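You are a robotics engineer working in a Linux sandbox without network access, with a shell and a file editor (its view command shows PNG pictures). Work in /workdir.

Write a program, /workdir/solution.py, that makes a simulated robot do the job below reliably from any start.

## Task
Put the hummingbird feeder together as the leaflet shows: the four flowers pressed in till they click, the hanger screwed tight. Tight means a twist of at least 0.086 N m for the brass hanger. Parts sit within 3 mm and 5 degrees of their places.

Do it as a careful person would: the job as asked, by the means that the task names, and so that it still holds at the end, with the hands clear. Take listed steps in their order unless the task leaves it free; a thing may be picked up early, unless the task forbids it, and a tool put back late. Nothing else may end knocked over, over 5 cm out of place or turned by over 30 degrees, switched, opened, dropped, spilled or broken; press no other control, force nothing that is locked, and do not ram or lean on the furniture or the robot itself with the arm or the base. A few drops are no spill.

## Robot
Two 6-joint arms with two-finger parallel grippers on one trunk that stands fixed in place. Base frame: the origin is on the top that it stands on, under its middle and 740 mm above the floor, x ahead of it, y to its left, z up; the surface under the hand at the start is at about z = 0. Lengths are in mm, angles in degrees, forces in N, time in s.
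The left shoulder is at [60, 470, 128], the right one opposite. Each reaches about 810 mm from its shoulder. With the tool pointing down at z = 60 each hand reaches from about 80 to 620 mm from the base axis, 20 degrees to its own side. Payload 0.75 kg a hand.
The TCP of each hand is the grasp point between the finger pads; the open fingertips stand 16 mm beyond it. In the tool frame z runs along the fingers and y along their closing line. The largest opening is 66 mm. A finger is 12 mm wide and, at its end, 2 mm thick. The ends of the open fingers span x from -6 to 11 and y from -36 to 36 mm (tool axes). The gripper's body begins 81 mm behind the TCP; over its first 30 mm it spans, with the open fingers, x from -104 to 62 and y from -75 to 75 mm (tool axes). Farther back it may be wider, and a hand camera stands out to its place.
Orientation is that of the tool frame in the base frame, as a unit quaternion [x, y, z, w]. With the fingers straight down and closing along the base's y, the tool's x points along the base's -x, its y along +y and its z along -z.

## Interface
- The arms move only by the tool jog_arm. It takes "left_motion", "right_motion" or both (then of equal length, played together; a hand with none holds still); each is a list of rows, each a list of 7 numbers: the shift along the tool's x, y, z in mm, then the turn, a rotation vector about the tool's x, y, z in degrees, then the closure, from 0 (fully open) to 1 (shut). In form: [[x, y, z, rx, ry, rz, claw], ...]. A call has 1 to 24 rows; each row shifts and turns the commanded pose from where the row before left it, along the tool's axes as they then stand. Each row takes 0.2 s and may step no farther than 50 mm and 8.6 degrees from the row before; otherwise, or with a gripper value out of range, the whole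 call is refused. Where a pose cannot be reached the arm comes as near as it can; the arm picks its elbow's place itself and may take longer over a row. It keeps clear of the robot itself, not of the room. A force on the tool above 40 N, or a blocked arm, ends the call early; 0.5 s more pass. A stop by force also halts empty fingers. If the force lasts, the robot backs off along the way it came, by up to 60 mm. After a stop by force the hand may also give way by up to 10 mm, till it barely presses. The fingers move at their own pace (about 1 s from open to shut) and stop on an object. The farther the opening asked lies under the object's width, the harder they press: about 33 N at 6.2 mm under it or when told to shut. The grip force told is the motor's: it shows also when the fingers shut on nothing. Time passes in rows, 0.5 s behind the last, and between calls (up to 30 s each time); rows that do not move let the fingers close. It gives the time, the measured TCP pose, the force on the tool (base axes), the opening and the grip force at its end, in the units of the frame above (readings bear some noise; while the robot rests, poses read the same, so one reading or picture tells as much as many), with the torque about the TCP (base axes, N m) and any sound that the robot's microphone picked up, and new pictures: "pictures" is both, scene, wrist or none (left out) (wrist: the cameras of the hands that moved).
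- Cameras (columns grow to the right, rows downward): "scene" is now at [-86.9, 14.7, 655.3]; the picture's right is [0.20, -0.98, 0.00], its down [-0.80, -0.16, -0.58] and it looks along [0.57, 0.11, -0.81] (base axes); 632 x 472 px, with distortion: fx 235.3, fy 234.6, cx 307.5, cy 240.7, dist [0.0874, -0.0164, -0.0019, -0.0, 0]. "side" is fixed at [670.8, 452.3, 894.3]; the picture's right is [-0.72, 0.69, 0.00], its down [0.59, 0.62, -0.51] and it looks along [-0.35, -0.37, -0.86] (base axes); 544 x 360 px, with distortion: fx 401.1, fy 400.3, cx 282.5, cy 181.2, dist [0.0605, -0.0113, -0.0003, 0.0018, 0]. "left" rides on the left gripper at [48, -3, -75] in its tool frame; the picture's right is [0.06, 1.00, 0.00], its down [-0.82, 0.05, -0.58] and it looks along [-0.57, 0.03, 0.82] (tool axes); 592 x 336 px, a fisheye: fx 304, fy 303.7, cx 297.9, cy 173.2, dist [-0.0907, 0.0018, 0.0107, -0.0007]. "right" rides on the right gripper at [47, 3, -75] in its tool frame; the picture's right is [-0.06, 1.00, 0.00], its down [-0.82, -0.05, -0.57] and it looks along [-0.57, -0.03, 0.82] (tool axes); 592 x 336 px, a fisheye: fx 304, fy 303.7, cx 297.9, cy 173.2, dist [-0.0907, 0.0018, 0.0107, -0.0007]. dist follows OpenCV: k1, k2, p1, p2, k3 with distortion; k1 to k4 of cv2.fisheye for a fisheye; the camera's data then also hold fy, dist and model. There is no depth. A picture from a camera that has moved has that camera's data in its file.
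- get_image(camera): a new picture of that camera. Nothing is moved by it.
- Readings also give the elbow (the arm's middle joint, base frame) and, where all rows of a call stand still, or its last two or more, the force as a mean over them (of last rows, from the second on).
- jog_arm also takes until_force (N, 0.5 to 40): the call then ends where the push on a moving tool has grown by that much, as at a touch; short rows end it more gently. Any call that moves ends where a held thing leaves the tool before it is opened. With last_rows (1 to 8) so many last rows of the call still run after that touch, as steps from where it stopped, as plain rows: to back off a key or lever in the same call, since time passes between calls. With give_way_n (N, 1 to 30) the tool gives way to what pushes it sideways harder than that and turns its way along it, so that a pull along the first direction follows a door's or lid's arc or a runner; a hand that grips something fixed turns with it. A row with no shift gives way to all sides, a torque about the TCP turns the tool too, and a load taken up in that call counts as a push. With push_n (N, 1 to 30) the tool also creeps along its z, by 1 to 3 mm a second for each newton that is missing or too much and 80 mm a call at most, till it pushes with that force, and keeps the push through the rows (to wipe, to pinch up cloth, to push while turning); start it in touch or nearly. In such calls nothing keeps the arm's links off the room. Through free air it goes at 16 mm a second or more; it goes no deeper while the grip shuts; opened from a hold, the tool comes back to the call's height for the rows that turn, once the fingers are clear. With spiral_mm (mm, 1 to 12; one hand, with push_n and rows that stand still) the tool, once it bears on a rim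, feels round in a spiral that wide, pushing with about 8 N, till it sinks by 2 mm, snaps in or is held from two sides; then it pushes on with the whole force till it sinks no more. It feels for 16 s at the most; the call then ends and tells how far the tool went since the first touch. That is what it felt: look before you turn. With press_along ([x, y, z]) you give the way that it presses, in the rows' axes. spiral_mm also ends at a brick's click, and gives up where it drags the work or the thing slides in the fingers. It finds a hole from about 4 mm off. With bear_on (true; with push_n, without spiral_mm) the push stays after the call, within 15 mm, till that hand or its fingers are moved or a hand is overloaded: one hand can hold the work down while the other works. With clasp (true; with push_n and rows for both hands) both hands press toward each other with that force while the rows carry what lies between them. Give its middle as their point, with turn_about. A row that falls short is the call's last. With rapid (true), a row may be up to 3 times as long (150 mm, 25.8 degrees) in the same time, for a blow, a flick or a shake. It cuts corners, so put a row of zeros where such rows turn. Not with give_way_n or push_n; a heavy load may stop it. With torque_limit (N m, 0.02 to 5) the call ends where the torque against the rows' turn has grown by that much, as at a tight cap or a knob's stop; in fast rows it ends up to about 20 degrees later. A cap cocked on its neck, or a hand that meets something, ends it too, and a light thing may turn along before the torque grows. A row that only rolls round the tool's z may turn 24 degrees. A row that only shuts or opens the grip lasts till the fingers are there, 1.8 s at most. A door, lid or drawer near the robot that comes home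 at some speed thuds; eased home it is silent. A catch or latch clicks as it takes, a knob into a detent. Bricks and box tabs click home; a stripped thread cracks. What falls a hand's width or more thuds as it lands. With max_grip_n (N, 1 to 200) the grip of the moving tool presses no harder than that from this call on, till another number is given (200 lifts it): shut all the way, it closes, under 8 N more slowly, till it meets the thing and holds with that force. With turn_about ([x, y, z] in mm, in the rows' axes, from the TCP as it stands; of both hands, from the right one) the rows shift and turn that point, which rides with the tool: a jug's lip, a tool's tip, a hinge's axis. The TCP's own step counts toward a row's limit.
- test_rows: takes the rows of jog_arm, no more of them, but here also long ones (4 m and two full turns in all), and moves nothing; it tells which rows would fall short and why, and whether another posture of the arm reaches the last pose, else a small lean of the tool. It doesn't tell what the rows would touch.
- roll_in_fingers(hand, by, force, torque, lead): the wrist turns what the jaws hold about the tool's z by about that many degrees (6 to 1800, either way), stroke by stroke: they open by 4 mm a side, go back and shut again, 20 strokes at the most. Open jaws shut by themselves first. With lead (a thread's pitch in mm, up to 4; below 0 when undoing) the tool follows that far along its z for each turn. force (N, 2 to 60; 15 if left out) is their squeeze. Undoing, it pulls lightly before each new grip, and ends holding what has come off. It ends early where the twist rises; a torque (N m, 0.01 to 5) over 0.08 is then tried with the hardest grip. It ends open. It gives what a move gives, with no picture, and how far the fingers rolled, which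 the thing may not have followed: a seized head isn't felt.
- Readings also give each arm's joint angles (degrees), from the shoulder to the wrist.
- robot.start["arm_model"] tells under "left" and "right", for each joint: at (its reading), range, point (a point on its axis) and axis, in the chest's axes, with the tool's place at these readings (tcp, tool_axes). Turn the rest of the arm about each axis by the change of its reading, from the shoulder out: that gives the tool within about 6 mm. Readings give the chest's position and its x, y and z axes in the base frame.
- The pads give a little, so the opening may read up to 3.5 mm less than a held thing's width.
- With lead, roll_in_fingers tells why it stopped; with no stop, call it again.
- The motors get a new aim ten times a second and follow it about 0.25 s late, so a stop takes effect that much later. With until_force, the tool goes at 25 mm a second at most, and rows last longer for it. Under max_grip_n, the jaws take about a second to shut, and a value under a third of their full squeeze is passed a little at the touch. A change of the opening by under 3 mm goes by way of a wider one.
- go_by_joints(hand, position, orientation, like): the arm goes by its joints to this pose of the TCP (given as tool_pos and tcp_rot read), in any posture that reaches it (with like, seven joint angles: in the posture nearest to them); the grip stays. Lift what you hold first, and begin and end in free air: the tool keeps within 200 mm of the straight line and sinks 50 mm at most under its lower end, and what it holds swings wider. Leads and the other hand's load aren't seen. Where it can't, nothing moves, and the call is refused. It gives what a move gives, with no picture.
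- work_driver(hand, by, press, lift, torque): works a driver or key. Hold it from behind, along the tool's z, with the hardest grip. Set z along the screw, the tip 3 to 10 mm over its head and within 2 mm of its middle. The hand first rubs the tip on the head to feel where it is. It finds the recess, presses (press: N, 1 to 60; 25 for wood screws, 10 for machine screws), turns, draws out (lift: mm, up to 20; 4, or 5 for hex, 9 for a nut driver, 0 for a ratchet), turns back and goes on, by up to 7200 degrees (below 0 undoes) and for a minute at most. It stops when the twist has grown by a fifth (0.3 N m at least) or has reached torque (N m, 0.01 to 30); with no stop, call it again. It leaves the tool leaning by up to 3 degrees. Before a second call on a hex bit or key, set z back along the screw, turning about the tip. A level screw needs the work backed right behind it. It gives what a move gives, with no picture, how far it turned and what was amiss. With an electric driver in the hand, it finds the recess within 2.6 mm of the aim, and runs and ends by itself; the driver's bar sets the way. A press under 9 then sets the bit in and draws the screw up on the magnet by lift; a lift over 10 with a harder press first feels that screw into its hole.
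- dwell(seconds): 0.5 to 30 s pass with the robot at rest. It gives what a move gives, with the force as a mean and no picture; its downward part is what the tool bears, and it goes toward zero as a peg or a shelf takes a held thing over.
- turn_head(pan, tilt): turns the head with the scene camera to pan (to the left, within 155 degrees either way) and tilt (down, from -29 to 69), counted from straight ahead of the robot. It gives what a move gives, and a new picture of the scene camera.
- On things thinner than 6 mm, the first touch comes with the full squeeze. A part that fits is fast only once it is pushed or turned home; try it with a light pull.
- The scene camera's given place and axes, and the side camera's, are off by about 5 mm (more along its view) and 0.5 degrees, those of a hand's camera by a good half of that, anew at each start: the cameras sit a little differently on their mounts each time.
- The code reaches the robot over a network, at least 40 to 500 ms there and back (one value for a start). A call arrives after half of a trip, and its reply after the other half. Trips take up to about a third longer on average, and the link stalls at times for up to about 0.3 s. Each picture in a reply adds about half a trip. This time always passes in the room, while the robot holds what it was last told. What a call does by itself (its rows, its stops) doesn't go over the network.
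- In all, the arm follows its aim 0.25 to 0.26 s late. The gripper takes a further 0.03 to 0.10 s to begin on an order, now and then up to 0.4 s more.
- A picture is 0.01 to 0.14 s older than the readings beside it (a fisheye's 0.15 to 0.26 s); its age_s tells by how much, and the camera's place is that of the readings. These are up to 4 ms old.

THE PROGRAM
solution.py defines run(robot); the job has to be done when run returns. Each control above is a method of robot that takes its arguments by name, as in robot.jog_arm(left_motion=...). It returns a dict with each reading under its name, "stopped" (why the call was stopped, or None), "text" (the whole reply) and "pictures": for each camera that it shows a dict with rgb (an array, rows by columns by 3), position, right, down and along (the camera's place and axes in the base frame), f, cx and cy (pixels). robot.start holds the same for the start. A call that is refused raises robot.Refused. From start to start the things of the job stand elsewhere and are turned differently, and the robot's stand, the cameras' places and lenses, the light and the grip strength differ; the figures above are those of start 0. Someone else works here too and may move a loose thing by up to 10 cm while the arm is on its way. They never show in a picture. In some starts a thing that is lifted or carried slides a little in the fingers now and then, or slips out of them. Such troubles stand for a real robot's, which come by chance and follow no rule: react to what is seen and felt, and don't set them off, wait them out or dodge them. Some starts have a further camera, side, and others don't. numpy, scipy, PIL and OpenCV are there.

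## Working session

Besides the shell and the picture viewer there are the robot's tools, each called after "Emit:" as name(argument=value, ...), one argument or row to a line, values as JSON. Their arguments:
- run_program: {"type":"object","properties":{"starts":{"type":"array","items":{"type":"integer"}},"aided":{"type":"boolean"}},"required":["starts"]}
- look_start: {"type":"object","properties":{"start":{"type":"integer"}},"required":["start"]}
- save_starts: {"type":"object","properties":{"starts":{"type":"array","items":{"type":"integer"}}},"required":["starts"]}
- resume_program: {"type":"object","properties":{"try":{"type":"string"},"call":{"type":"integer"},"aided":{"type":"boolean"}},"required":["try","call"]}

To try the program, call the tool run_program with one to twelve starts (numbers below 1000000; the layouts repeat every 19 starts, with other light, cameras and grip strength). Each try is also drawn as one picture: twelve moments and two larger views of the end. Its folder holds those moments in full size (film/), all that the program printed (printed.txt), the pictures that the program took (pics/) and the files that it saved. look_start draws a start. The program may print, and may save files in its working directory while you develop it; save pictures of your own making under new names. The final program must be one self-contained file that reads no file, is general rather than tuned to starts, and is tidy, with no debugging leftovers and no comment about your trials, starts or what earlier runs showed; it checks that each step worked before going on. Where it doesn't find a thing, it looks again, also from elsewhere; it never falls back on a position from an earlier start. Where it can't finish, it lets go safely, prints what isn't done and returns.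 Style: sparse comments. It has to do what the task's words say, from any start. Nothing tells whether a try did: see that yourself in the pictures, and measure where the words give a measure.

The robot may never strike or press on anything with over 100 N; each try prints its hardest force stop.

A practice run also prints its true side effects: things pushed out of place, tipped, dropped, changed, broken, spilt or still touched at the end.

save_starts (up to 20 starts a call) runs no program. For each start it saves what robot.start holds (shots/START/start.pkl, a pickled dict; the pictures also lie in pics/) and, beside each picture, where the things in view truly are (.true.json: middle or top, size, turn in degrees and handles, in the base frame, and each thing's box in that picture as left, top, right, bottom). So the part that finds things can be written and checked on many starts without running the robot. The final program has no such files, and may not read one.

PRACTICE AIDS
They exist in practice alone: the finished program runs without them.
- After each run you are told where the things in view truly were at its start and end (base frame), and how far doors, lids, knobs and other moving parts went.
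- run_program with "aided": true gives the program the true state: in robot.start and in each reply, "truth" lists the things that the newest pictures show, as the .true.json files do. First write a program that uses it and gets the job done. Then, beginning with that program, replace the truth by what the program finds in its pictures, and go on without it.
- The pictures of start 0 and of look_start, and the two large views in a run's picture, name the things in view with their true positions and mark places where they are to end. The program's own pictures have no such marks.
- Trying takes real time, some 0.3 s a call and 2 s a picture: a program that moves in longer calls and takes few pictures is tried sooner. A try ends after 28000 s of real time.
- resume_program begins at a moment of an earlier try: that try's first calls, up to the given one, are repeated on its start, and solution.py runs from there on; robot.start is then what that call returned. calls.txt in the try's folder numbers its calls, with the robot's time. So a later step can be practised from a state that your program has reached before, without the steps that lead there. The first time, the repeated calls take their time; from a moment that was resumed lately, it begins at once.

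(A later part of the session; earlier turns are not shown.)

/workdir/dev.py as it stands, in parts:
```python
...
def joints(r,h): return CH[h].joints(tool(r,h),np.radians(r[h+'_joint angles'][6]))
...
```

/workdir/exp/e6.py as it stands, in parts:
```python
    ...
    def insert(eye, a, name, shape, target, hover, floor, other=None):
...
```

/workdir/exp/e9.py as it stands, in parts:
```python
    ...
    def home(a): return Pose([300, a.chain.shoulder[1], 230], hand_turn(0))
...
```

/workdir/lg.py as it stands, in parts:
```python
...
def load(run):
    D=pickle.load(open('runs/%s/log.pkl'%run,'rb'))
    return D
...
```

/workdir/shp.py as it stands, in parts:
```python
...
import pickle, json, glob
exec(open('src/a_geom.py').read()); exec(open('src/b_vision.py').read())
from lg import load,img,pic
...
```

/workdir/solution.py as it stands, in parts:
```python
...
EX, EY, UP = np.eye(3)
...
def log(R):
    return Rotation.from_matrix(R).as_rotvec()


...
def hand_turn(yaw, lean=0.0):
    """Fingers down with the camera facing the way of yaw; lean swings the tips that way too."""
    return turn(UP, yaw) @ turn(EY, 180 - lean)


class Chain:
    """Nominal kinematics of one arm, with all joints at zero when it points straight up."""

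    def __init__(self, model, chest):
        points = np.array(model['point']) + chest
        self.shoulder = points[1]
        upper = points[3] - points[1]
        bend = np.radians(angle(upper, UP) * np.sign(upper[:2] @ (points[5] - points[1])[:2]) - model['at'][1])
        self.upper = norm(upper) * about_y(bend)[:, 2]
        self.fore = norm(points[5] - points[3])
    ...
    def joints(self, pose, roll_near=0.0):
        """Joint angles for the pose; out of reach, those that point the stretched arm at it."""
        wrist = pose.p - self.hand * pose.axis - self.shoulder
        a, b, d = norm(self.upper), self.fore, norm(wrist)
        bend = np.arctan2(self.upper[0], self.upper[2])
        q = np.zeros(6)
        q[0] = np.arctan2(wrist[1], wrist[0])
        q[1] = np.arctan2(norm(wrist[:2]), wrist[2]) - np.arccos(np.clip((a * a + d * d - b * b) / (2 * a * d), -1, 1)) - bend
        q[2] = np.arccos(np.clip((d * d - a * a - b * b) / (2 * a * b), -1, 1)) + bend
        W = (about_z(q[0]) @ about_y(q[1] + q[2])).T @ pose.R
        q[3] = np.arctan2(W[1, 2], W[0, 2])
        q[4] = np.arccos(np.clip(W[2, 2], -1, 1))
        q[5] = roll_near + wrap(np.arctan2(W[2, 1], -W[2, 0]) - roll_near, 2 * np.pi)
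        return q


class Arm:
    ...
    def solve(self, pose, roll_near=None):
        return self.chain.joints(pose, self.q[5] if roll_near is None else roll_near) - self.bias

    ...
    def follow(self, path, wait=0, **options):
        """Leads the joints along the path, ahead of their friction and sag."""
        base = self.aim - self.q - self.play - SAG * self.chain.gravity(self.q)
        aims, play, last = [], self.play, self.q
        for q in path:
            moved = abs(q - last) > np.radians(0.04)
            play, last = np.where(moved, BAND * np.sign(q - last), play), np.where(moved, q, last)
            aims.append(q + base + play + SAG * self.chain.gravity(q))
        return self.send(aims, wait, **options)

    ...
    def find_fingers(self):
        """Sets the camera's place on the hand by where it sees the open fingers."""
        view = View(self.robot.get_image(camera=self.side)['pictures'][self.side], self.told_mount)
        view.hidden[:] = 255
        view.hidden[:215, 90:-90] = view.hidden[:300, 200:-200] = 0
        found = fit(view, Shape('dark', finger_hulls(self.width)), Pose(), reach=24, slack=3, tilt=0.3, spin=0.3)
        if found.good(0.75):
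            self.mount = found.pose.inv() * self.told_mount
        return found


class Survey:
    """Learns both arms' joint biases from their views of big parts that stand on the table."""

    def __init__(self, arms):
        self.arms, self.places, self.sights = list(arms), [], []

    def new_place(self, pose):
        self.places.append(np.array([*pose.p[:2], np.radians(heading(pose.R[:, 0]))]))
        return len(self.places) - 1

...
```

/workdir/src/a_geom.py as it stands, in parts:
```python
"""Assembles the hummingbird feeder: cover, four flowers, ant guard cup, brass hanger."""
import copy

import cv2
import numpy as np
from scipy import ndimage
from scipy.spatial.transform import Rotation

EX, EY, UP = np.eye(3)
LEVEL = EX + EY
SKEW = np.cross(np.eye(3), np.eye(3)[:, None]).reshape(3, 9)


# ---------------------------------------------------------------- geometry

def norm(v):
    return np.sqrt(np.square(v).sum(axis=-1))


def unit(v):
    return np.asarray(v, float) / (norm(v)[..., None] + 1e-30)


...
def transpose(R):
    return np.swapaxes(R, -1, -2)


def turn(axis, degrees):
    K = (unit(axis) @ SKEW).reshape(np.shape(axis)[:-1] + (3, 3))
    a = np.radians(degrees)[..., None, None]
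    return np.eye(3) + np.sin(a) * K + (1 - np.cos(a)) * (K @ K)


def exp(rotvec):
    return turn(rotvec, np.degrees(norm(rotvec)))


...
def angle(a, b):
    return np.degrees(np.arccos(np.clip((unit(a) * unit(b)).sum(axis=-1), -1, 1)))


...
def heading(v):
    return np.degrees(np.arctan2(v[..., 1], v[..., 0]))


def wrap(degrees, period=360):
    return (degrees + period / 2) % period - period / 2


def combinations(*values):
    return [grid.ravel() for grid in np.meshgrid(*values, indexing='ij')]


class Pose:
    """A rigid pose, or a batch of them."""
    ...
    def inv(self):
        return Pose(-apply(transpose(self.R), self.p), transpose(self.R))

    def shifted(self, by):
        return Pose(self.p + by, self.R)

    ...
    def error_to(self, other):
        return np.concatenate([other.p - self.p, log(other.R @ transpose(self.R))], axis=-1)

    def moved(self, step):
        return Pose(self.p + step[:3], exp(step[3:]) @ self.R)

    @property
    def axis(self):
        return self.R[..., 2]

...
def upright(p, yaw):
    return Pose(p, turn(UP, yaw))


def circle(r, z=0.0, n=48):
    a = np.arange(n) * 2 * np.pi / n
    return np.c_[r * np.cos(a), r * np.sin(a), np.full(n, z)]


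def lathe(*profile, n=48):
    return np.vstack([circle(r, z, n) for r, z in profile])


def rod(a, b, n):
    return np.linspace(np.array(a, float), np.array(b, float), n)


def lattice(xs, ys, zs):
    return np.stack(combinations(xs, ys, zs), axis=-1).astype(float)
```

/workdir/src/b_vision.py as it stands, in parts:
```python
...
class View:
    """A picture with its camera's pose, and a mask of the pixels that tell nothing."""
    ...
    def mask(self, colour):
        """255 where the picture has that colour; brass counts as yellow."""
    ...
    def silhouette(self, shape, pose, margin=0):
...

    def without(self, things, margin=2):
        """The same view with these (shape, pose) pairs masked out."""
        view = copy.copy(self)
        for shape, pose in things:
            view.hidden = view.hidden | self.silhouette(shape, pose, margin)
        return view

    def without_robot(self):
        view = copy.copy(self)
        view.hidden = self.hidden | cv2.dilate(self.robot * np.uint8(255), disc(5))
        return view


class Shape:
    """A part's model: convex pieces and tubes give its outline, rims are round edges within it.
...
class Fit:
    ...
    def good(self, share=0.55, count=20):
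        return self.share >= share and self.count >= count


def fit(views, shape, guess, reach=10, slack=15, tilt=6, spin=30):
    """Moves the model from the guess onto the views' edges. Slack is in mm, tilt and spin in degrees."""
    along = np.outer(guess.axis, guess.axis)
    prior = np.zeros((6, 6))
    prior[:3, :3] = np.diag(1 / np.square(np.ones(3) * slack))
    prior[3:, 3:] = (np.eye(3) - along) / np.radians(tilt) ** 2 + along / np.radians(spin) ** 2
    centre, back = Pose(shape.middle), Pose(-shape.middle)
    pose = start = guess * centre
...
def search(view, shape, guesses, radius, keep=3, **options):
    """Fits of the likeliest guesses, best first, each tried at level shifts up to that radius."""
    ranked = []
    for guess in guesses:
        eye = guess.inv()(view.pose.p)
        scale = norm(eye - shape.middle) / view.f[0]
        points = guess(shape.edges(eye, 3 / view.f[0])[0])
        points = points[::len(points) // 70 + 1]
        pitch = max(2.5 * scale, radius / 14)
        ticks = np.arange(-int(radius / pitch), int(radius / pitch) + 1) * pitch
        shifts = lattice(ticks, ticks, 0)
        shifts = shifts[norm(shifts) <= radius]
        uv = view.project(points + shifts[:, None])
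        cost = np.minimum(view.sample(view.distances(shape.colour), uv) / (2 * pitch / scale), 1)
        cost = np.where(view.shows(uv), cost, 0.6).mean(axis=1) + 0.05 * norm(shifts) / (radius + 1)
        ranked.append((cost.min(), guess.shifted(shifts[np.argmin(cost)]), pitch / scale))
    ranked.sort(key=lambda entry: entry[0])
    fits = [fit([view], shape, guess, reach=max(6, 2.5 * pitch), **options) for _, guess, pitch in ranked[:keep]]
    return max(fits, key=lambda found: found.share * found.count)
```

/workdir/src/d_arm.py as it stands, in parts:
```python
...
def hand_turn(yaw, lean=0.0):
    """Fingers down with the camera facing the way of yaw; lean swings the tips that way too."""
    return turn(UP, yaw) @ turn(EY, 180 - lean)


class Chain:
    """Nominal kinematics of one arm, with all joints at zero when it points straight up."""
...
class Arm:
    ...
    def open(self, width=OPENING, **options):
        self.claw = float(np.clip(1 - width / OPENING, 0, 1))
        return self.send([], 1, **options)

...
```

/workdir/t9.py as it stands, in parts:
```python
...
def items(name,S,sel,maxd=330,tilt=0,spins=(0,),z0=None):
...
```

```bash
cd /workdir; python3 - <<'E'
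import pickle,glob
for f in sorted(glob.glob('old/src1/[a-z]_*.py')): exec(open(f).read())
st=pickle.load(open('shots/0/start.pkl','rb'))
c=Chain(st['arm_model']['right'],np.array(st['chest position']))
print(c.shoulder,c.upper,norm(c.upper),c.fore,c.hand,np.degrees(c.limits))
print(st.keys())
D=pickle.load(open('runs/008_start1/log.pkl','rb'))
for e in D['log']:
    if 'snap' in e['r']['text'] or e['r']['stopped']: print({k:v for k,v in e['r'].items() if not k.startswith(('left','right','chest')) and k!='truth'}['text'][-200:], [k for k in e['r'] if not k.startswith(('left','right'))], e['r'].get('heard')); break
print(np.degrees(c.joints(Pose([300,-470,230],hand_turn(0)))))
import numpy as np
for s in range(19):
    st=pickle.load(open('shots/%d/start.pkl'%s,'rb')); print(s,st['left_tool_pos'],st['right_tool_pos'],st['left_joint angles'][6],st['right_joint angles'][6],st['left_grip_width'])
E
```

```text
[  60.1 -470.1  128.1] [ 59.52856256   0.         300.03733141] 305.88568126017276 299.99614997529557 199.74869211086207 [[-175. -104.    2. -175. -105. -175.]
 [ 175.   70.  178.  175.  126.  175.]]
dict_keys(['stopped', 'text', 'clock', 'left_tool_pos', 'left_tcp_rot', 'left_wrist_force', 'left_torque', 'left_grip_width', 'left_gripper_force', 'left_joint angles', 'left_elbow', 'right_tool_pos', 'right_tcp_rot', 'right_wrist_force', 'right_torque', 'right_grip_width', 'right_gripper_force', 'right_joint angles', 'right_elbow', 'chest position', 'chest axes', 'head pan, tilt', 'pictures', 'arm_model'])
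s allow a turn about the tool's z of: [100.0, -240.0]
chest position: [-0.0, 0.0, 128.0]
chest axes: [[1.0, 0.0, 0.0001], [0.0, 1.0, 0.0], [-0.0001, 0.0, 1.0]]
head pan, tilt: [21.4, 56.8]
heard: snap ['stopped', 'text', 'clock', 'chest position', 'chest axes', 'head pan, tilt', 'heard', 'truth'] snap
[ 2.38831914e-02 -2.25513992e+01  1.12222222e+02 -7.50435045e-14
  9.03291768e+01  2.38831914e-02]
0 [329.9, 124.4, 225.8] [274.9, -85.5, 281.0] 51.6 60.3 65.9
1 [338.6, 100.4, 225.7] [318.1, -151.5, 226.8] 52.7 50.5 66.3
2 [331.2, 121.6, 248.4] [320.2, -146.9, 226.7] 51.7 50.7 66.1
3 [321.8, 146.1, 227.0] [331.3, -117.4, 226.0] 50.8 51.9 66.0
4 [328.9, 130.2, 274.5] [309.4, -170.4, 227.0] 51.3 49.9 66.0
5 [330.0, 124.1, 225.9] [321.0, -147.3, 274.7] 51.6 50.8 66.0
6 [348.7, 50.8, 225.1] [363.9, -333.4, 286.8] 55.0 24.1 66.0
7 [314.7, 160.9, 226.9] [280.2, -63.5, 266.8] 50.3 61.1 66.0
8 [319.9, 151.7, 278.1] [325.0, -135.9, 226.7] 50.5 51.2 65.9
9 [339.6, 95.7, 225.3] [306.2, -175.9, 253.9] 52.9 49.8 65.9
10 [310.2, 169.7, 272.5] [336.1, -101.3, 226.1] 49.9 52.7 66.3
11 [306.0, 178.1, 282.5] [269.7, -100.1, 271.6] 49.6 59.9 66.0
12 [287.2, 208.4, 305.6] [349.1, -38.4, 225.2] 48.8 55.6 66.1
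13 [318.8, 152.2, 226.9] [318.0, -154.0, 254.7] 50.5 50.4 65.9
14 [296.3, 194.4, 288.8] [282.2, -54.3, 258.4] 49.2 61.3 66.1
15 [321.8, 145.9, 226.7] [323.3, -138.5, 226.4] 50.7 51.0 65.8
16 [319.8, 149.1, 226.6] [326.0, -132.3, 226.1] 50.6 51.3 66.0
17 [281.8, 215.2, 313.5] [339.9, -89.0, 225.6] 48.7 53.2 66.0
18 [394.3, 468.9, 201.9] [251.4, -335.1, 352.5] 0.3 35.0 65.7
```

```bash
cd /workdir; python3 - <<'E'
import pickle,glob,re
for f in sorted(glob.glob('old/src1/[a-z]_*.py')): exec(open(f).read())
np.set_printoptions(precision=0,suppress=True)
box=np.array([[x,y,z] for x in np.linspace(-104,62,30) for y in np.linspace(-75,75,30) for z in (-81,-111)])
for f in sorted(glob.glob('runs/0*/log.pkl')):
    D=pickle.load(open(f,'rb'))
    if 'log' not in D: continue
    for i,e in enumerate(D['log']):
        t=e['r']['text']
        m=re.search(r"(left|right) hand out of reach.*robot's body.*",t)
        if m:
            h=m.group(1); r=e['r']; P=Pose(r[h+'_tool_pos'],Rotation.from_quat(r[h+'_tcp_rot']).as_matrix()); o='left' if h=='right' else 'right'
            B=P(box); k=np.argmin(norm(B[:,:2]))
            print(f[5:-8],i,h,P.p,'yaw',round(heading(-P.R[:,0])),'tilt',round(angle(P.axis,-UP)),'box dist',round(norm(B[k,:2])),box[k],'other',np.array(r[o+'_tool_pos']),m.group(0)[58:150])
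E
```

```text
005_start12 19 left [-32. 347.  88.] yaw -42 tilt 1 box dist 222 [-104.  -75.  -81.] other [ 277. -282.  250.] row 14 (row 14: the arm would meet the robot's body; short by 3.0 mm and 8.0 degrees)
005_start12 26 left [ 32. 367. 126.] yaw 50 tilt 25 box dist 314 [ 62. -75. -81.] other [ 277. -282.  250.] row 6 (row 6: the arm would meet the robot's body; short by 13.0 mm and 5.0 degrees)
005_start12 38 left [ 62. 394. 186.] yaw 71 tilt 25 box dist 368 [ 62. -75. -81.] other [ 277. -282.  251.] row 8 (row 8: the arm would meet the robot's body; short by 21.0 mm and 7.0 degrees)
005_start12 61 right [ 126. -313.   55.] yaw 14 tilt 10 box dist 266 [ 33.  75. -81.] other [ 61. 395. 185.]  row 4 (row 4: the arm would meet the robot's body; short by 2.0 mm and 7.0 degrees)
007_start1 23 left [ 51.  20. 152.] yaw -36 tilt 17 box dist 2 [ 16. -28. -81.] other [ 259. -330.  225.] row 9 (row 9: the arm would meet the robot's body; short by 3.0 mm and 2.0 degrees)
007_start1 29 right [ 78. -55. 126.] yaw 66 tilt 18 box dist 1 [ -30.   65. -111.] other [252. 336. 231.]  row 14 (row 14: the arm would meet the robot's body; short by 4.0 mm and 2.0 degrees)
007_start13 22 left [ 47.   9. 148.] yaw -44 tilt 13 box dist 1 [  10.  -23. -111.] other [ 259. -330.  226.] row 8 (row 8: the arm would meet the robot's body; short by 6.0 mm and 3.0 degrees)
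007_start13 28 right [ 73. -59. 129.] yaw 69 tilt 23 box dist 1 [ -47.   54. -111.] other [256. 326. 236.]  row 14 (row 14: the arm would meet the robot's body; short by 4.0 mm and 3.0 degrees)
007_start13 60 left [ 56.  35. 144.] yaw -52 tilt 16 box dist 0 [ -24.  -59. -111.] other [ 102. -165.  156.] row 7 (row 7: the arm would meet the robot's body; short by 8.0 mm and 4.0 degrees)
007_start2 23 left [ 44.  72. 151.] yaw -34 tilt 12 box dist 1 [ -18.  -70. -111.] other [ 259. -330.  226.] row 9 (row 9: the arm would meet the robot's body; short by 5.0 mm and 4.0 degrees)
007_start2 29 right [ 52.  -9. 126.] yaw 27 tilt 17 box dist 1 [  16.   13. -111.] other [168. 123. 116.]  row 22 (row 22: the arm would meet the robot's body; short by 7.0 mm and 3.0 degrees)
007_start5 23 left [ 60.  23. 155.] yaw -59 tilt 9 box dist 2 [  -1.  -49. -111.] other [ 259. -330.  225.] row 6 (row 6: the arm would meet the robot's body; short by 6.0 mm and 3.0 degrees)
007_start5 64 left [ 55.  34. 151.] yaw -59 tilt 14 box dist 1 [-18. -59. -81.] other [  88. -172.  157.] row 6 (row 6: the arm would meet the robot's body; short by 4.0 mm and 3.0 degrees)
012_start37 17 right [ 106. -381.  110.] yaw 67 tilt 9 box dist 276 [-104.   75.  -81.] other [298. 461. 234.]  row 3 (row 3: the arm would meet the robot's body; short by 7.0 mm and 0.0 degrees)
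```

```bash
cd /workdir; python3 - <<'E'
s=open('src/a_geom.py').read()
s=s.replace("""import copy

import cv2
import numpy as np
from scipy import ndimage
""","""import copy
from dataclasses import dataclass

import cv2
import numpy as np
from scipy import ndimage
from scipy.spatial import cKDTree
""")
s=s.replace("""SKEW = np.cross(np.eye(3), np.eye(3)[:, None]).reshape(3, 9)
""","""SKEW = np.cross(np.eye(3), np.eye(3)[:, None]).reshape(3, 9)


class Setback(Exception):
    \"\"\"A step did not go as planned; the job looks round again and replans.\"\"\"
""")
s=s.replace("""    def moved(self, step):
        return Pose(self.p + step[:3], exp(step[3:]) @ self.R)
""","""    def moved(self, step):
        return Pose(self.p + step[..., :3], exp(step[..., 3:]) @ self.R)
""")
s=s.replace("""def combinations(*values):""","""def excess(value, limit=0):
    return np.maximum(value - limit, 0)


def combinations(*values):""")
open('src/a_geom.py','w').write(s)
E
cat > src/c_parts.py <<'E'


# ---------------------------------------------------------------- parts

@dataclass(eq=False)
class Grip:
    """A way to pinch a part on its axis, with the closing line square to that axis."""
    height: float       # on the part's axis
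    pinch: tuple        # where that point lies in the tool frame
    width: float
    opening: float
    leans: tuple        # least and greatest angle between the tool and the part's axis
    cost: float = 0
    yaw: float = None   # of the hand against the part, where the part is not round there


@dataclass(eq=False)
class Kind:
    name: str
    shape: Shape
    outline: list       # (radius, height) of discs that wrap it
    footprint: tuple    # radii between which it shows its colour from above
    marks: tuple        # heights at which it shows most of that colour
    period: float       # it looks the same when turned by this
    grips: list
    tilts: tuple = (0,)
    count: int = 1
    mouth: float = 0    # its height above the table where it first meets the feeder
    seat: float = 0     # and where it ends
    max_lean: float = 40

    def __post_init__(self):
        self.radius = max(radius for radius, _ in self.outline)
        self.holds = [(grip, lean) for grip in self.grips for lean in range(grip.leans[0], grip.leans[1] + 1, 5)]

    def resting(self, point, tilt, yaw, spin=90):
        """Its pose with its middle over that point of a surface."""
        R = turn(UP, yaw) @ turn(EY, tilt) @ turn(UP, spin)
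        return Pose(point - R @ self.shape.middle * LEVEL - min((self.shape.points @ R[2]).min(), 0) * UP, R)


@dataclass(eq=False)
class Thing:
    kind: Kind
    pose: Pose
    place: int = None   # its number in the calibration


PLATE_TOP, BOARD_TOP = 12.0, 16.0
BOARD_HALF = np.array([105.0, 65.0])
PORTS = circle(48, 0, 4)
PETAL = np.vstack([Pose([7.54, 0, 23.3], turn(EY, -5.3))(lathe((1, -0.67), (1, 0.67), n=32) * [7.22, 7.35, 1]),
                   circle(10.2, 18.2, 20)[[-2, -1, 0, 1, 2]], [[0, 0, 18.2], [0, 0, 22.25]]])
BOARD = Shape('wood', [lattice([-1, 1], [-1, 1], [0, 1]) * [*BOARD_HALF, BOARD_TOP]])

BASIN = Kind('basin',
             Shape('red', drum=(75, 32), inset=Shape('yellow', [lathe((2.61, 48), (2.61, 77), n=16)]),
                   tubes=[(circle(91.9, 12.5, 300), 2.45)]
                   + [(rod([76, 0, 12.5], [88, 0, 12.5], 8) @ turn(UP, 60 * k), 3.03) for k in range(6)]),
             outline=[(70, 0), (95, 15), (75, 31), (5, 78)], footprint=(86, 98), marks=(12,), period=60,
             grips=[Grip(63, (3, 0, 8), 5.5, 30, (-15, 30))])
COVER = Kind('cover',
             Shape('red', [lathe((73.6, 0), (75, 10), (74.3, 11), n=120), lathe((16.75, 11), (16.75, 28.2))],
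                   rims=[(0, 0, 28.2, 3.58, -1)] + [(x, y, PLATE_TOP, 5.25, -1) for x, y, _ in PORTS]),
             outline=[(75, 0), (75, PLATE_TOP), (17, 28)], footprint=(0, 70), marks=(12,), period=90,
             grips=[Grip(22, (3, 0, 9), 33, 56, (-15, 15))], mouth=68, seat=20)
FLOWER = Kind('flower',
              Shape('yellow', [lathe((2.6, 0), (4.44, 2.36), (4.73, 9.1), n=24), lathe((10.1, 9.1), (10.05, 19), n=32)]
                    + [PETAL @ turn(UP, 72 * k) for k in range(5)], rims=[(0, 0, 20.4, 2.7, -1)]),
              outline=[(5, 0), (10, 9), (15, 19), (15, 24)], footprint=(0, 11), marks=(16,), period=72,
              grips=[Grip(21.5, (3, 0, 8), 27, 46, (-90, 90)), Grip(21.5, (3.5, 0, 12.5), 27, 46, (-10, 10), cost=8),
                     Grip(12.5, (3.5, 0, 12.5), 20, 42, (105, 255))],
              tilts=(0, 74, 180), count=4, mouth=32, seat=23)
CUP = Kind('ant guard cup',
           Shape('green', [lathe((20, 0), (23.8, 22))], rims=[(0, 0, 22, 20.5, -1), (0, 0, 22, 7.5, 1), (0, 0, 22, 3.45, -1)]),
           outline=[(21, 0), (24, 22)], footprint=(0, 20), marks=(14,), period=20,
           grips=[Grip(15, (3, 0, 9), 45, 66, (-180, 175))], tilts=(0, 80, 180), mouth=77, seat=48)
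HANGER = Kind('hanger',
              Shape('yellow', [lathe((9.1, 0), (9.1, 20.9), (2.14, 25.2), n=32)],
                    [(circle(14.9, 0, 120)[:, [0, 2, 1]] + 66.1 * UP, 2.3), (rod([0, 0, 25.2], [0, 0, 51.2], 32), 2.14)]),
              outline=[(9, 0), (9, 25), (5, 42), (17, 66), (12, 83)], footprint=(0, 8), marks=(12, 66), period=180,
              grips=[Grip(66, (0, 0, -4), 4.7, 36, (-30, 30), yaw=0), Grip(35, (3.5, 0, 12), 4.3, 30, (-135, -45), yaw=90),
                     Grip(34, (3.5, 0, 12), 4.3, 30, (55, 135), yaw=90)],
              tilts=(0, 96), mouth=77, seat=70, max_lean=0)
STEPS = (COVER, FLOWER, CUP, HANGER)


def recognise(view, kinds, point, supports):
    """The thing of one of these kinds that best explains the colour seen toward that point, if any does."""
    best, best_score = None, 0.25
    eye = view.pose.p
    for kind in kinds:
        big = kind.radius > 50
        for tilt, support in ((tilt, support) for tilt in kind.tilts for support in supports):
            spins = np.arange(0, kind.period, 22.5)
            if tilt % 180:
                turns = zip(*combinations(np.arange(0, 360, 22.5), spins[::2] if kind is FLOWER else 90))
            else:
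                turns = ((0, spin) for spin in spins)
            guesses = []
            for pose in (kind.resting(support * UP, tilt, yaw, spin) for yaw, spin in turns):
                for mark in pose(np.outer(kind.marks, UP)):
                    guesses.append(pose.shifted(eye + (point - eye) * (mark[2] - eye[2]) / (point[2] - eye[2]) - mark))
            found = search(view, kind.shape, guesses, 30 if big else 12, keep=10 if tilt % 180 else 3,
                           tilt=8 if big or tilt % 180 else 2, slack=(15, 15, 15 if big else 1))
            score = found.share * (1 if big else view.overlap(kind.shape, found.pose))
            if found.good(0.6, 30) and score > best_score:
                best, best_score = (kind, found), score
    return best
E
cat > src/d_arm.py <<'E'


# ---------------------------------------------------------------- arms

# By joint, in degrees: how far friction lets it trail its aim, how far it sags when stretched out, how far it may misread.
BAND = np.array([0.27, 0.5, 0.38, 0.07, 0.07, 0.28])
SAG = np.array([0.0, 1.55, 0.7, 0.3, 0.27, 0.0])
BIAS_SPREAD = np.array([1.2, 0.8, 0.8, 3.0, 2.0, 2.5])
STIFFNESS = np.array([43, 265, 227, 10.4, 37, 10.4]) * 1e3 * np.radians(1) ** 2
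OPENING = 66.0
SIGHT = unit([-0.42, 0, 0.89])

# One finger in the tool frame, with y counted from its pad: the corners of its tip, then those of its root.
FINGER = np.array([[-1.2, 0, 16], [8.7, 0, 16], [8.7, 1.83, 16], [-1.2, 1.83, 16],
                   [-28.85, 7.7, -60], [17, 7.7, -40], [19.75, 26.65, -40], [-28.85, 26.65, -60]])
KNUCKLE = lathe((10.6, 4), (10.6, 29), n=24)[:, [0, 2, 1]] + [14, 0, -46]


def hand_turn(yaw, lean=0.0):
    """Fingers down with the camera facing the way of yaw; lean swings the tips that way too."""
    return turn(UP, yaw) @ turn(EY, 180 - lean)


def both_fingers(points, width):
    return [(points + width / 2 * EY) * [1, side, 1] for side in (1, -1)]


def fingers(width):
    return Shape('dark', both_fingers(FINGER, width) + both_fingers(KNUCKLE, width))


def balls(points, radius):
    points = np.reshape(points, (-1, 3))
    return np.c_[points, np.full(len(points), radius)]


def hand_balls(*widths):
    """Balls (x, y, z, radius) that outline the hand at these openings."""
    edges = FINGER[:4] + np.reshape([0, 0.08, 0.17, 0.3, 0.5, 0.75, 1], (-1, 1, 1)) * (FINGER[4:] - FINGER[:4])
    body = [balls(lattice(np.linspace(-104, 62, 8), np.linspace(-75, 75, 7), -81), 10), balls([48, 0, -75], 27),
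            balls(lattice(np.linspace(-104, 62, 4), np.linspace(-75, 75, 4), -125), 14), balls([0, 0, -190], 55)]
    return np.vstack(body + [balls(both_fingers(edges, width), 0) for width in widths]
                     + [balls(both_fingers(KNUCKLE.mean(axis=0), width), 16) for width in widths])


class Chain:
    """Nominal kinematics of one arm, with all joints at zero when it points straight up."""

    def __init__(self, model, chest):
        points = np.array(model['point']) + chest
        self.shoulder = points[1]
        upper, fore = points[3] - points[1], points[5] - points[3]
        self.bend = angle(upper, UP) * np.sign(upper[:2] @ (upper + fore)[:2]) - model['at'][1]
        self.upper, self.fore, self.hand = norm(upper), norm(fore), norm(np.array(model['tcp']) + chest - points[5])
        self.low, self.high = np.delete(model['range'], 2, axis=0).T
        self.low[2] = self.bend + 3

    def frames(self, q):
        q = np.moveaxis(q, -1, 0)
        R1 = turn(UP, q[0])
        R3 = R1 @ turn(EY, q[1] + q[2])
        R5 = R3 @ turn(UP, q[3]) @ turn(EY, q[4])
        elbow = self.shoulder + self.upper * (R1 @ turn(EY, q[1] + self.bend))[..., 2]
        wrist = elbow + self.fore * R3[..., 2]
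        axes = [UP, R1[..., 1], R1[..., 1], R3[..., 2], R5[..., 1], R5[..., 2]]
        points = [self.shoulder, self.shoulder, elbow, wrist, wrist, wrist]
        return Pose(wrist + self.hand * R5[..., 2], R5 @ turn(UP, q[5])), axes, points

    def pose(self, q):
        return self.frames(q)[0]

    def jacobian(self, q, point):
        _, axes, points = self.frames(q)
        return np.radians(np.c_[np.cross(axes, point - np.array(points)), axes].T)

    def sag(self, q):
        pose, axes, points = self.frames(q)
        links = ((points[1] + points[2]) / 2, 0.8, 2), ((points[2] + points[3]) / 2, 0.9, 4), ((points[3] + pose.p) / 2, 0.9, 6)
        load = sum(mass * np.cross(axes, place - np.array(points))[:, 2] * (np.arange(6) < joints) for place, mass, joints in links)
        return SAG * load / [1, 1160, 495, 90, 90, 1]

    def joints(self, pose, roll_near=0.0):
        """Joint angles for the pose; out of reach, those that point the stretched arm at it."""
        wrist = pose.p - self.hand * pose.axis - self.shoulder
        a, b, d = self.upper, self.fore, norm(wrist)
        swivel = heading(wrist)
        lift = angle(wrist, UP) - np.degrees(np.arccos(np.clip((a * a + d * d - b * b) / (2 * a * d), -1, 1))) - self.bend
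        elbow = np.degrees(np.arccos(np.clip((d * d - a * a - b * b) / (2 * a * b), -1, 1))) + self.bend
        W = transpose(turn(UP, swivel) @ turn(EY, lift + elbow)) @ pose.R
        roll = roll_near + wrap(180 - heading(W[..., 2, :]) - roll_near)
        return np.stack([swivel, lift, elbow, heading(W[..., 2]), angle(W[..., 2], UP), roll], axis=-1)

    def allows(self, q, margin=0):
        return ((q > self.low + margin) & (q < self.high - margin)).all(axis=-1)

    def strain(self, pose):
        """A cost that grows toward the arm's limits and is infinite beyond."""
        q = self.joints(pose)
        cost = ((q[..., 3] / 60) ** 2 + (q[..., 5] / 100) ** 2 + (excess(45, q[..., 4]) / 12) ** 2
                + (excess(self.bend + 45, q[..., 2]) / 10) ** 2)
        return np.where(self.allows(q, np.array([20, 4, 12, 55, 7, 15])) & (q[..., 4] > 15), cost, np.inf)

    def within_reach(self, pose):
        wrist = pose.p - self.hand * pose.axis - self.shoulder
        reach = np.sqrt(excess((self.upper + self.fore - 6) ** 2, wrist[..., 2] ** 2))
        return pose.shifted(-unit(wrist * LEVEL) * excess(norm(wrist * LEVEL), reach)[..., None])


class Arm:
    """One arm. q is what its joints read, aim what they were told, and bias how far they truly lie from q."""

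    def __init__(self, robot, side):
        self.robot, self.side = robot, side
        self.chain = Chain(robot.start['arm_model'][side], np.array(robot.start['chest position']))
        self.home = Pose(self.chain.shoulder + [240, 0, 100], hand_turn(0))
        self.bias, self.trim, self.play = np.zeros((3, 6))
        self.opening, self.heard = OPENING, ''
        self.held = self.grip = self.in_hand = None
        self.take(robot.start)
        self.aim, self.in_step = self.q + self.chain.sag(self.q), False
        self.told_mount = self.mount = self.chain.pose(self.q).inv() * View(robot.start['pictures'][side]).pose

    def take(self, reply):
        read = Pose(reply[self.side + '_tool_pos'], Rotation.from_quat(reply[self.side + '_tcp_rot']).as_matrix())
        self.q = self.chain.joints(read, reply[self.side + '_joint angles'][6])
        self.width = reply[self.side + '_grip_width']
        self.twist = -read.axis @ reply[self.side + '_torque']
        self.heard += str(reply.get('heard') or '')

    @property
    def pose(self):
        return self.chain.pose(self.q + self.bias)

    @property
    def holding(self):
        return self.opening == 0 and self.width > max(2, self.grip.width - 12)

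    def balls(self):
        """The outline of the hand and what it holds, in the tool frame."""
        load = [balls(self.in_hand(lathe(*self.held.kind.outline, n=16)), 0)] if self.held else []
        return np.vstack([hand_balls(max(self.width, self.opening))] + load)

    def rows_to(self, aim):
        rolls = np.array_equal(aim[:5], self.aim[:5])
        for n in range(1, 200):
            poses = self.chain.pose(np.linspace(self.aim, aim, n + 1))
            steps = poses[:-1].inv() * poses[1:]
            turns = np.degrees(log(steps.R))
            if norm(steps.p).max() < 42 and norm(turns).max() < (20 if rolls else 8):
                return np.c_[steps.p, turns].round(4).tolist()

    def send(self, aims, wait=2):
        """Runs the command through these joint angles, then lets some rows pass."""
        rows = []
        for aim in aims:
            rows += self.rows_to(aim)
            self.play, self.aim = np.clip(self.play + aim - self.aim, -BAND, BAND), aim
        rows = [row + [1 - self.opening / OPENING] for row in rows + [[0] * 6] * wait]
        for first in range(0, len(rows), 24):
            reply = self.robot.jog_arm(**{self.side + '_motion': rows[first:first + 24]})
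            self.take(reply)
            if reply['stopped'] or 'out of reach' in reply['text']:
                self.aim = self.q + self.chain.sag(self.q) * ('now the measured one' not in reply['text'])
                self.in_step = False
                raise Setback(f"the {self.side} arm stopped: {reply['stopped'] or 'out of reach'}")

    def resting_aim(self, q):
        return q + self.trim + self.chain.sag(q)

    def follow(self, path, wait=2, learn=True):
        """Leads the joints along the path, ahead of their friction and sag."""
        aims, play, last = [], self.play, self.q
        for q in path - self.bias:
            moved = abs(q - last) > 0.04
            play, last = np.where(moved, BAND * np.sign(q - last), play), np.where(moved, q, last)
            aims.append(self.resting_aim(q) + play)
        self.send(aims, wait)
        if learn:
            self.trim = self.trim + 0.5 * np.clip(path[-1] - self.bias - self.q, -0.8, 0.8)

    def line(self, pose, step=10, wait=2, learn=True):
        error = self.pose.error_to(pose)
        n = int(max(norm(error[:3]) / step, np.degrees(norm(error[3:])) / 5)) + 1
        path = self.chain.joints(self.pose.moved(np.linspace(0, error, n + 1)[1:]), self.q[5])
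        if not self.chain.allows(path - self.bias).all() or abs(path[-1, 3] - self.q[3]) > 120:
            raise Setback(f'the {self.side} arm cannot reach')
        self.follow(path, wait, learn)

    def settle(self, pose, within):
        for _ in range(3):
            error = self.pose.error_to(pose)
            if norm(error[:3]) > within or np.degrees(norm(error[3:])) > 2:
                self.line(pose)

    def turn_joints(self, change, rows=1):
        """Turns only these joints, so that the others stay stuck where they are."""
        slack = (BAND * np.sign(change) - self.play) * (change != 0)
        self.send(np.linspace(self.aim + slack, self.aim + slack + change, rows + 1)[1:])

    def nudge(self, point, shift):
        """Shifts a point that rides with the hand sideways by the two light wrist joints, which stick least."""
        goal, local = point + shift, self.pose.inv()(point)
        for _ in range(3):
            point = self.pose(local)
            if norm((goal - point)[:2]) < 0.3:
                break
            J = self.chain.jacobian(self.q + self.bias, point)[:2, 3:5]
            self.turn_joints(np.r_[0, 0, 0, np.linalg.solve(J.T @ J + 0.1 * np.eye(2), J.T @ (goal - point)[:2]), 0])

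    def dip_per_degree(self, point):
        return self.chain.jacobian(self.q + self.bias, point)[:3, 1]

    def dip(self, point, depth):
        self.turn_joints(np.r_[0, -depth / self.dip_per_degree(point)[2], 0, 0, 0, 0], rows=4)

    def pushing_aim(self, q, force):
        """The aim that makes the hand at q press straight down with that force."""
        return self.resting_aim(q) - force * self.chain.jacobian(q, self.chain.pose(q).p)[2] / STIFFNESS

    def press(self, force):
        self.send(np.linspace(self.aim, self.pushing_aim(self.q, force), 4)[1:], wait=1)

    def open(self, width):
        self.opening = width
        self.send([], wait=1)

    def go_home_by_joints(self):
        """Also makes the command known again after a stop."""
        aim = self.chain.joints(self.home)
        self.take(self.robot.go_by_joints(hand=self.side, position=self.home.p.tolist(), like=np.insert(aim, 2, 0).tolist(),
                                          orientation=Rotation.from_matrix(self.home.R).as_quat().tolist()))
        self.aim, self.trim, self.in_step = aim, np.zeros(6), True
        self.play = np.clip(aim - self.resting_aim(self.q), -BAND, BAND)

    def look(self):
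        view = View(self.robot.get_image(camera=self.side)['pictures'][self.side])
        self.q = view.q = self.chain.joints(view.pose * self.told_mount.inv(), self.q[5])
        view.pose = self.pose * self.mount
        return view.without_robot().without([(fingers(self.width), self.pose)])

    def find_fingers(self):
        """Sets the camera's place on the hand by where it sees the open fingers."""
        view = View(self.robot.get_image(camera=self.side)['pictures'][self.side])
        view.pose = self.told_mount
        view.hidden[:] = 255
        view.hidden[:215, 90:-90] = view.hidden[:300, 200:-200] = 0
        found = fit([view], fingers(self.width), Pose(), reach=24, slack=3, tilt=0.3, spin=0.3)
        if found.good(0.7):
            self.mount = found.pose.inv() * self.told_mount


class Calibration:
    """Learns both arms' joint biases from their views of big parts that stand on the table."""

    def __init__(self, arms):
        self.arms, self.places, self.sights = arms, [], []

    def add(self, thing, sights):
        """Takes (arm, view, fit) triples of one moment, and gives the part's pose."""
        seen = sights[0][2].pose
        if thing.place is None or norm((seen.p - thing.pose.p)[:2]) > 15 or abs(wrap(seen.yaw - thing.pose.yaw)) > 6:
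            thing.place = len(self.places)
            self.places.append(np.array([*seen.p[:2], seen.yaw]))
        middle = Pose(thing.kind.shape.middle)
        for arm, view, found in sights:
            weight = np.linalg.inv(found.spread(view, thing.kind) + np.diag(np.square([0.5] * 3 + [0.003] * 3)))
            self.sights.append((arm, view.q, arm.mount * view.pose.inv() * found.pose * middle, middle, weight, thing.place))
        for _ in range(4):
            self.refine()
        for arm, view, _ in sights:
            view.pose = arm.chain.pose(view.q + arm.bias) * arm.mount
        return self.pose(thing.place)

    def pose(self, place):
        return upright([*self.places[place][:2], 0], self.places[place][2])

    def refine(self):
        n = 12 + 3 * len(self.places)
        H, g = np.diag(np.r_[np.tile(BIAS_SPREAD, 2) ** -2.0, np.full(n - 12, 1e-6)]), np.zeros(n)
        g[:12] = -H[:12, :12] @ np.concatenate([arm.bias for arm in self.arms])
        for arm, q, in_hand, middle, weight, place in self.sights:
            seen = arm.chain.pose(q + arm.bias) * in_hand
            error = seen.error_to(self.pose(place) * middle)
            J = np.zeros((6, n))
            first = 6 * self.arms.index(arm)
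            J[:, first:first + 6] = arm.chain.jacobian(q + arm.bias, seen.p)
            J[[0, 1, 5], 12 + 3 * place + np.arange(3)] = -1, -1, -np.radians(1)
            weight = weight / np.sqrt(1 + error @ weight @ error / 20)
            H += J.T @ weight @ J
            g += J.T @ weight @ error
        step = np.linalg.solve(H, g)
        for k, arm in enumerate(self.arms):
            arm.bias = arm.bias + step[6 * k:6 * k + 6]
        self.places = [place + move for place, move in zip(self.places, step[12:].reshape(-1, 3))]
E
python3 - <<'E'
s=open('/workdir/src/b_vision.py').read()
s=s.replace("""    def without(self, things, margin=2):""","""    def overlap(self, shape, pose):
        \"\"\"How well the model's silhouette and the patch of its colour cover each other, from 0 to 1.\"\"\"
        model = self.silhouette(shape, pose) & ~self.hidden
        patch = self.mask(shape.colour) & self.silhouette(shape, pose, 8) & ~self.hidden
        return np.count_nonzero(model & patch) / (np.count_nonzero(model | patch) + 1)

    def without(self, things, margin=2):""")
s=s.replace("""        return self.share >= share and self.count >= count
""","""        return self.share >= share and self.count >= count

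    def spread(self, view, kind):
        \"\"\"Its covariance about the part's middle, allowing for edges that are all seen a little off.\"\"\"
        sight = self.pose(kind.shape.middle) - view.pose.p
        blur = 0.2 * norm(sight) / view.f[0]
        floor = np.diag(np.square([blur] * 3 + [2 * blur / kind.radius] * 3))
        floor[:3, :3] += np.outer(sight, sight) * (blur / kind.radius) ** 2
        return np.linalg.inv(self.info + np.diag([1e-4] * 3 + [1] * 3)) + floor
""")
s=s.replace('''"""Fits of the likeliest guesses, best first, each tried at level shifts up to that radius."""''','''"""The best fit from the likeliest of these guesses, each tried at level shifts up to that radius."""''')
open('/workdir/src/b_vision.py','w').write(s)
E
```

```text
(no output)
```

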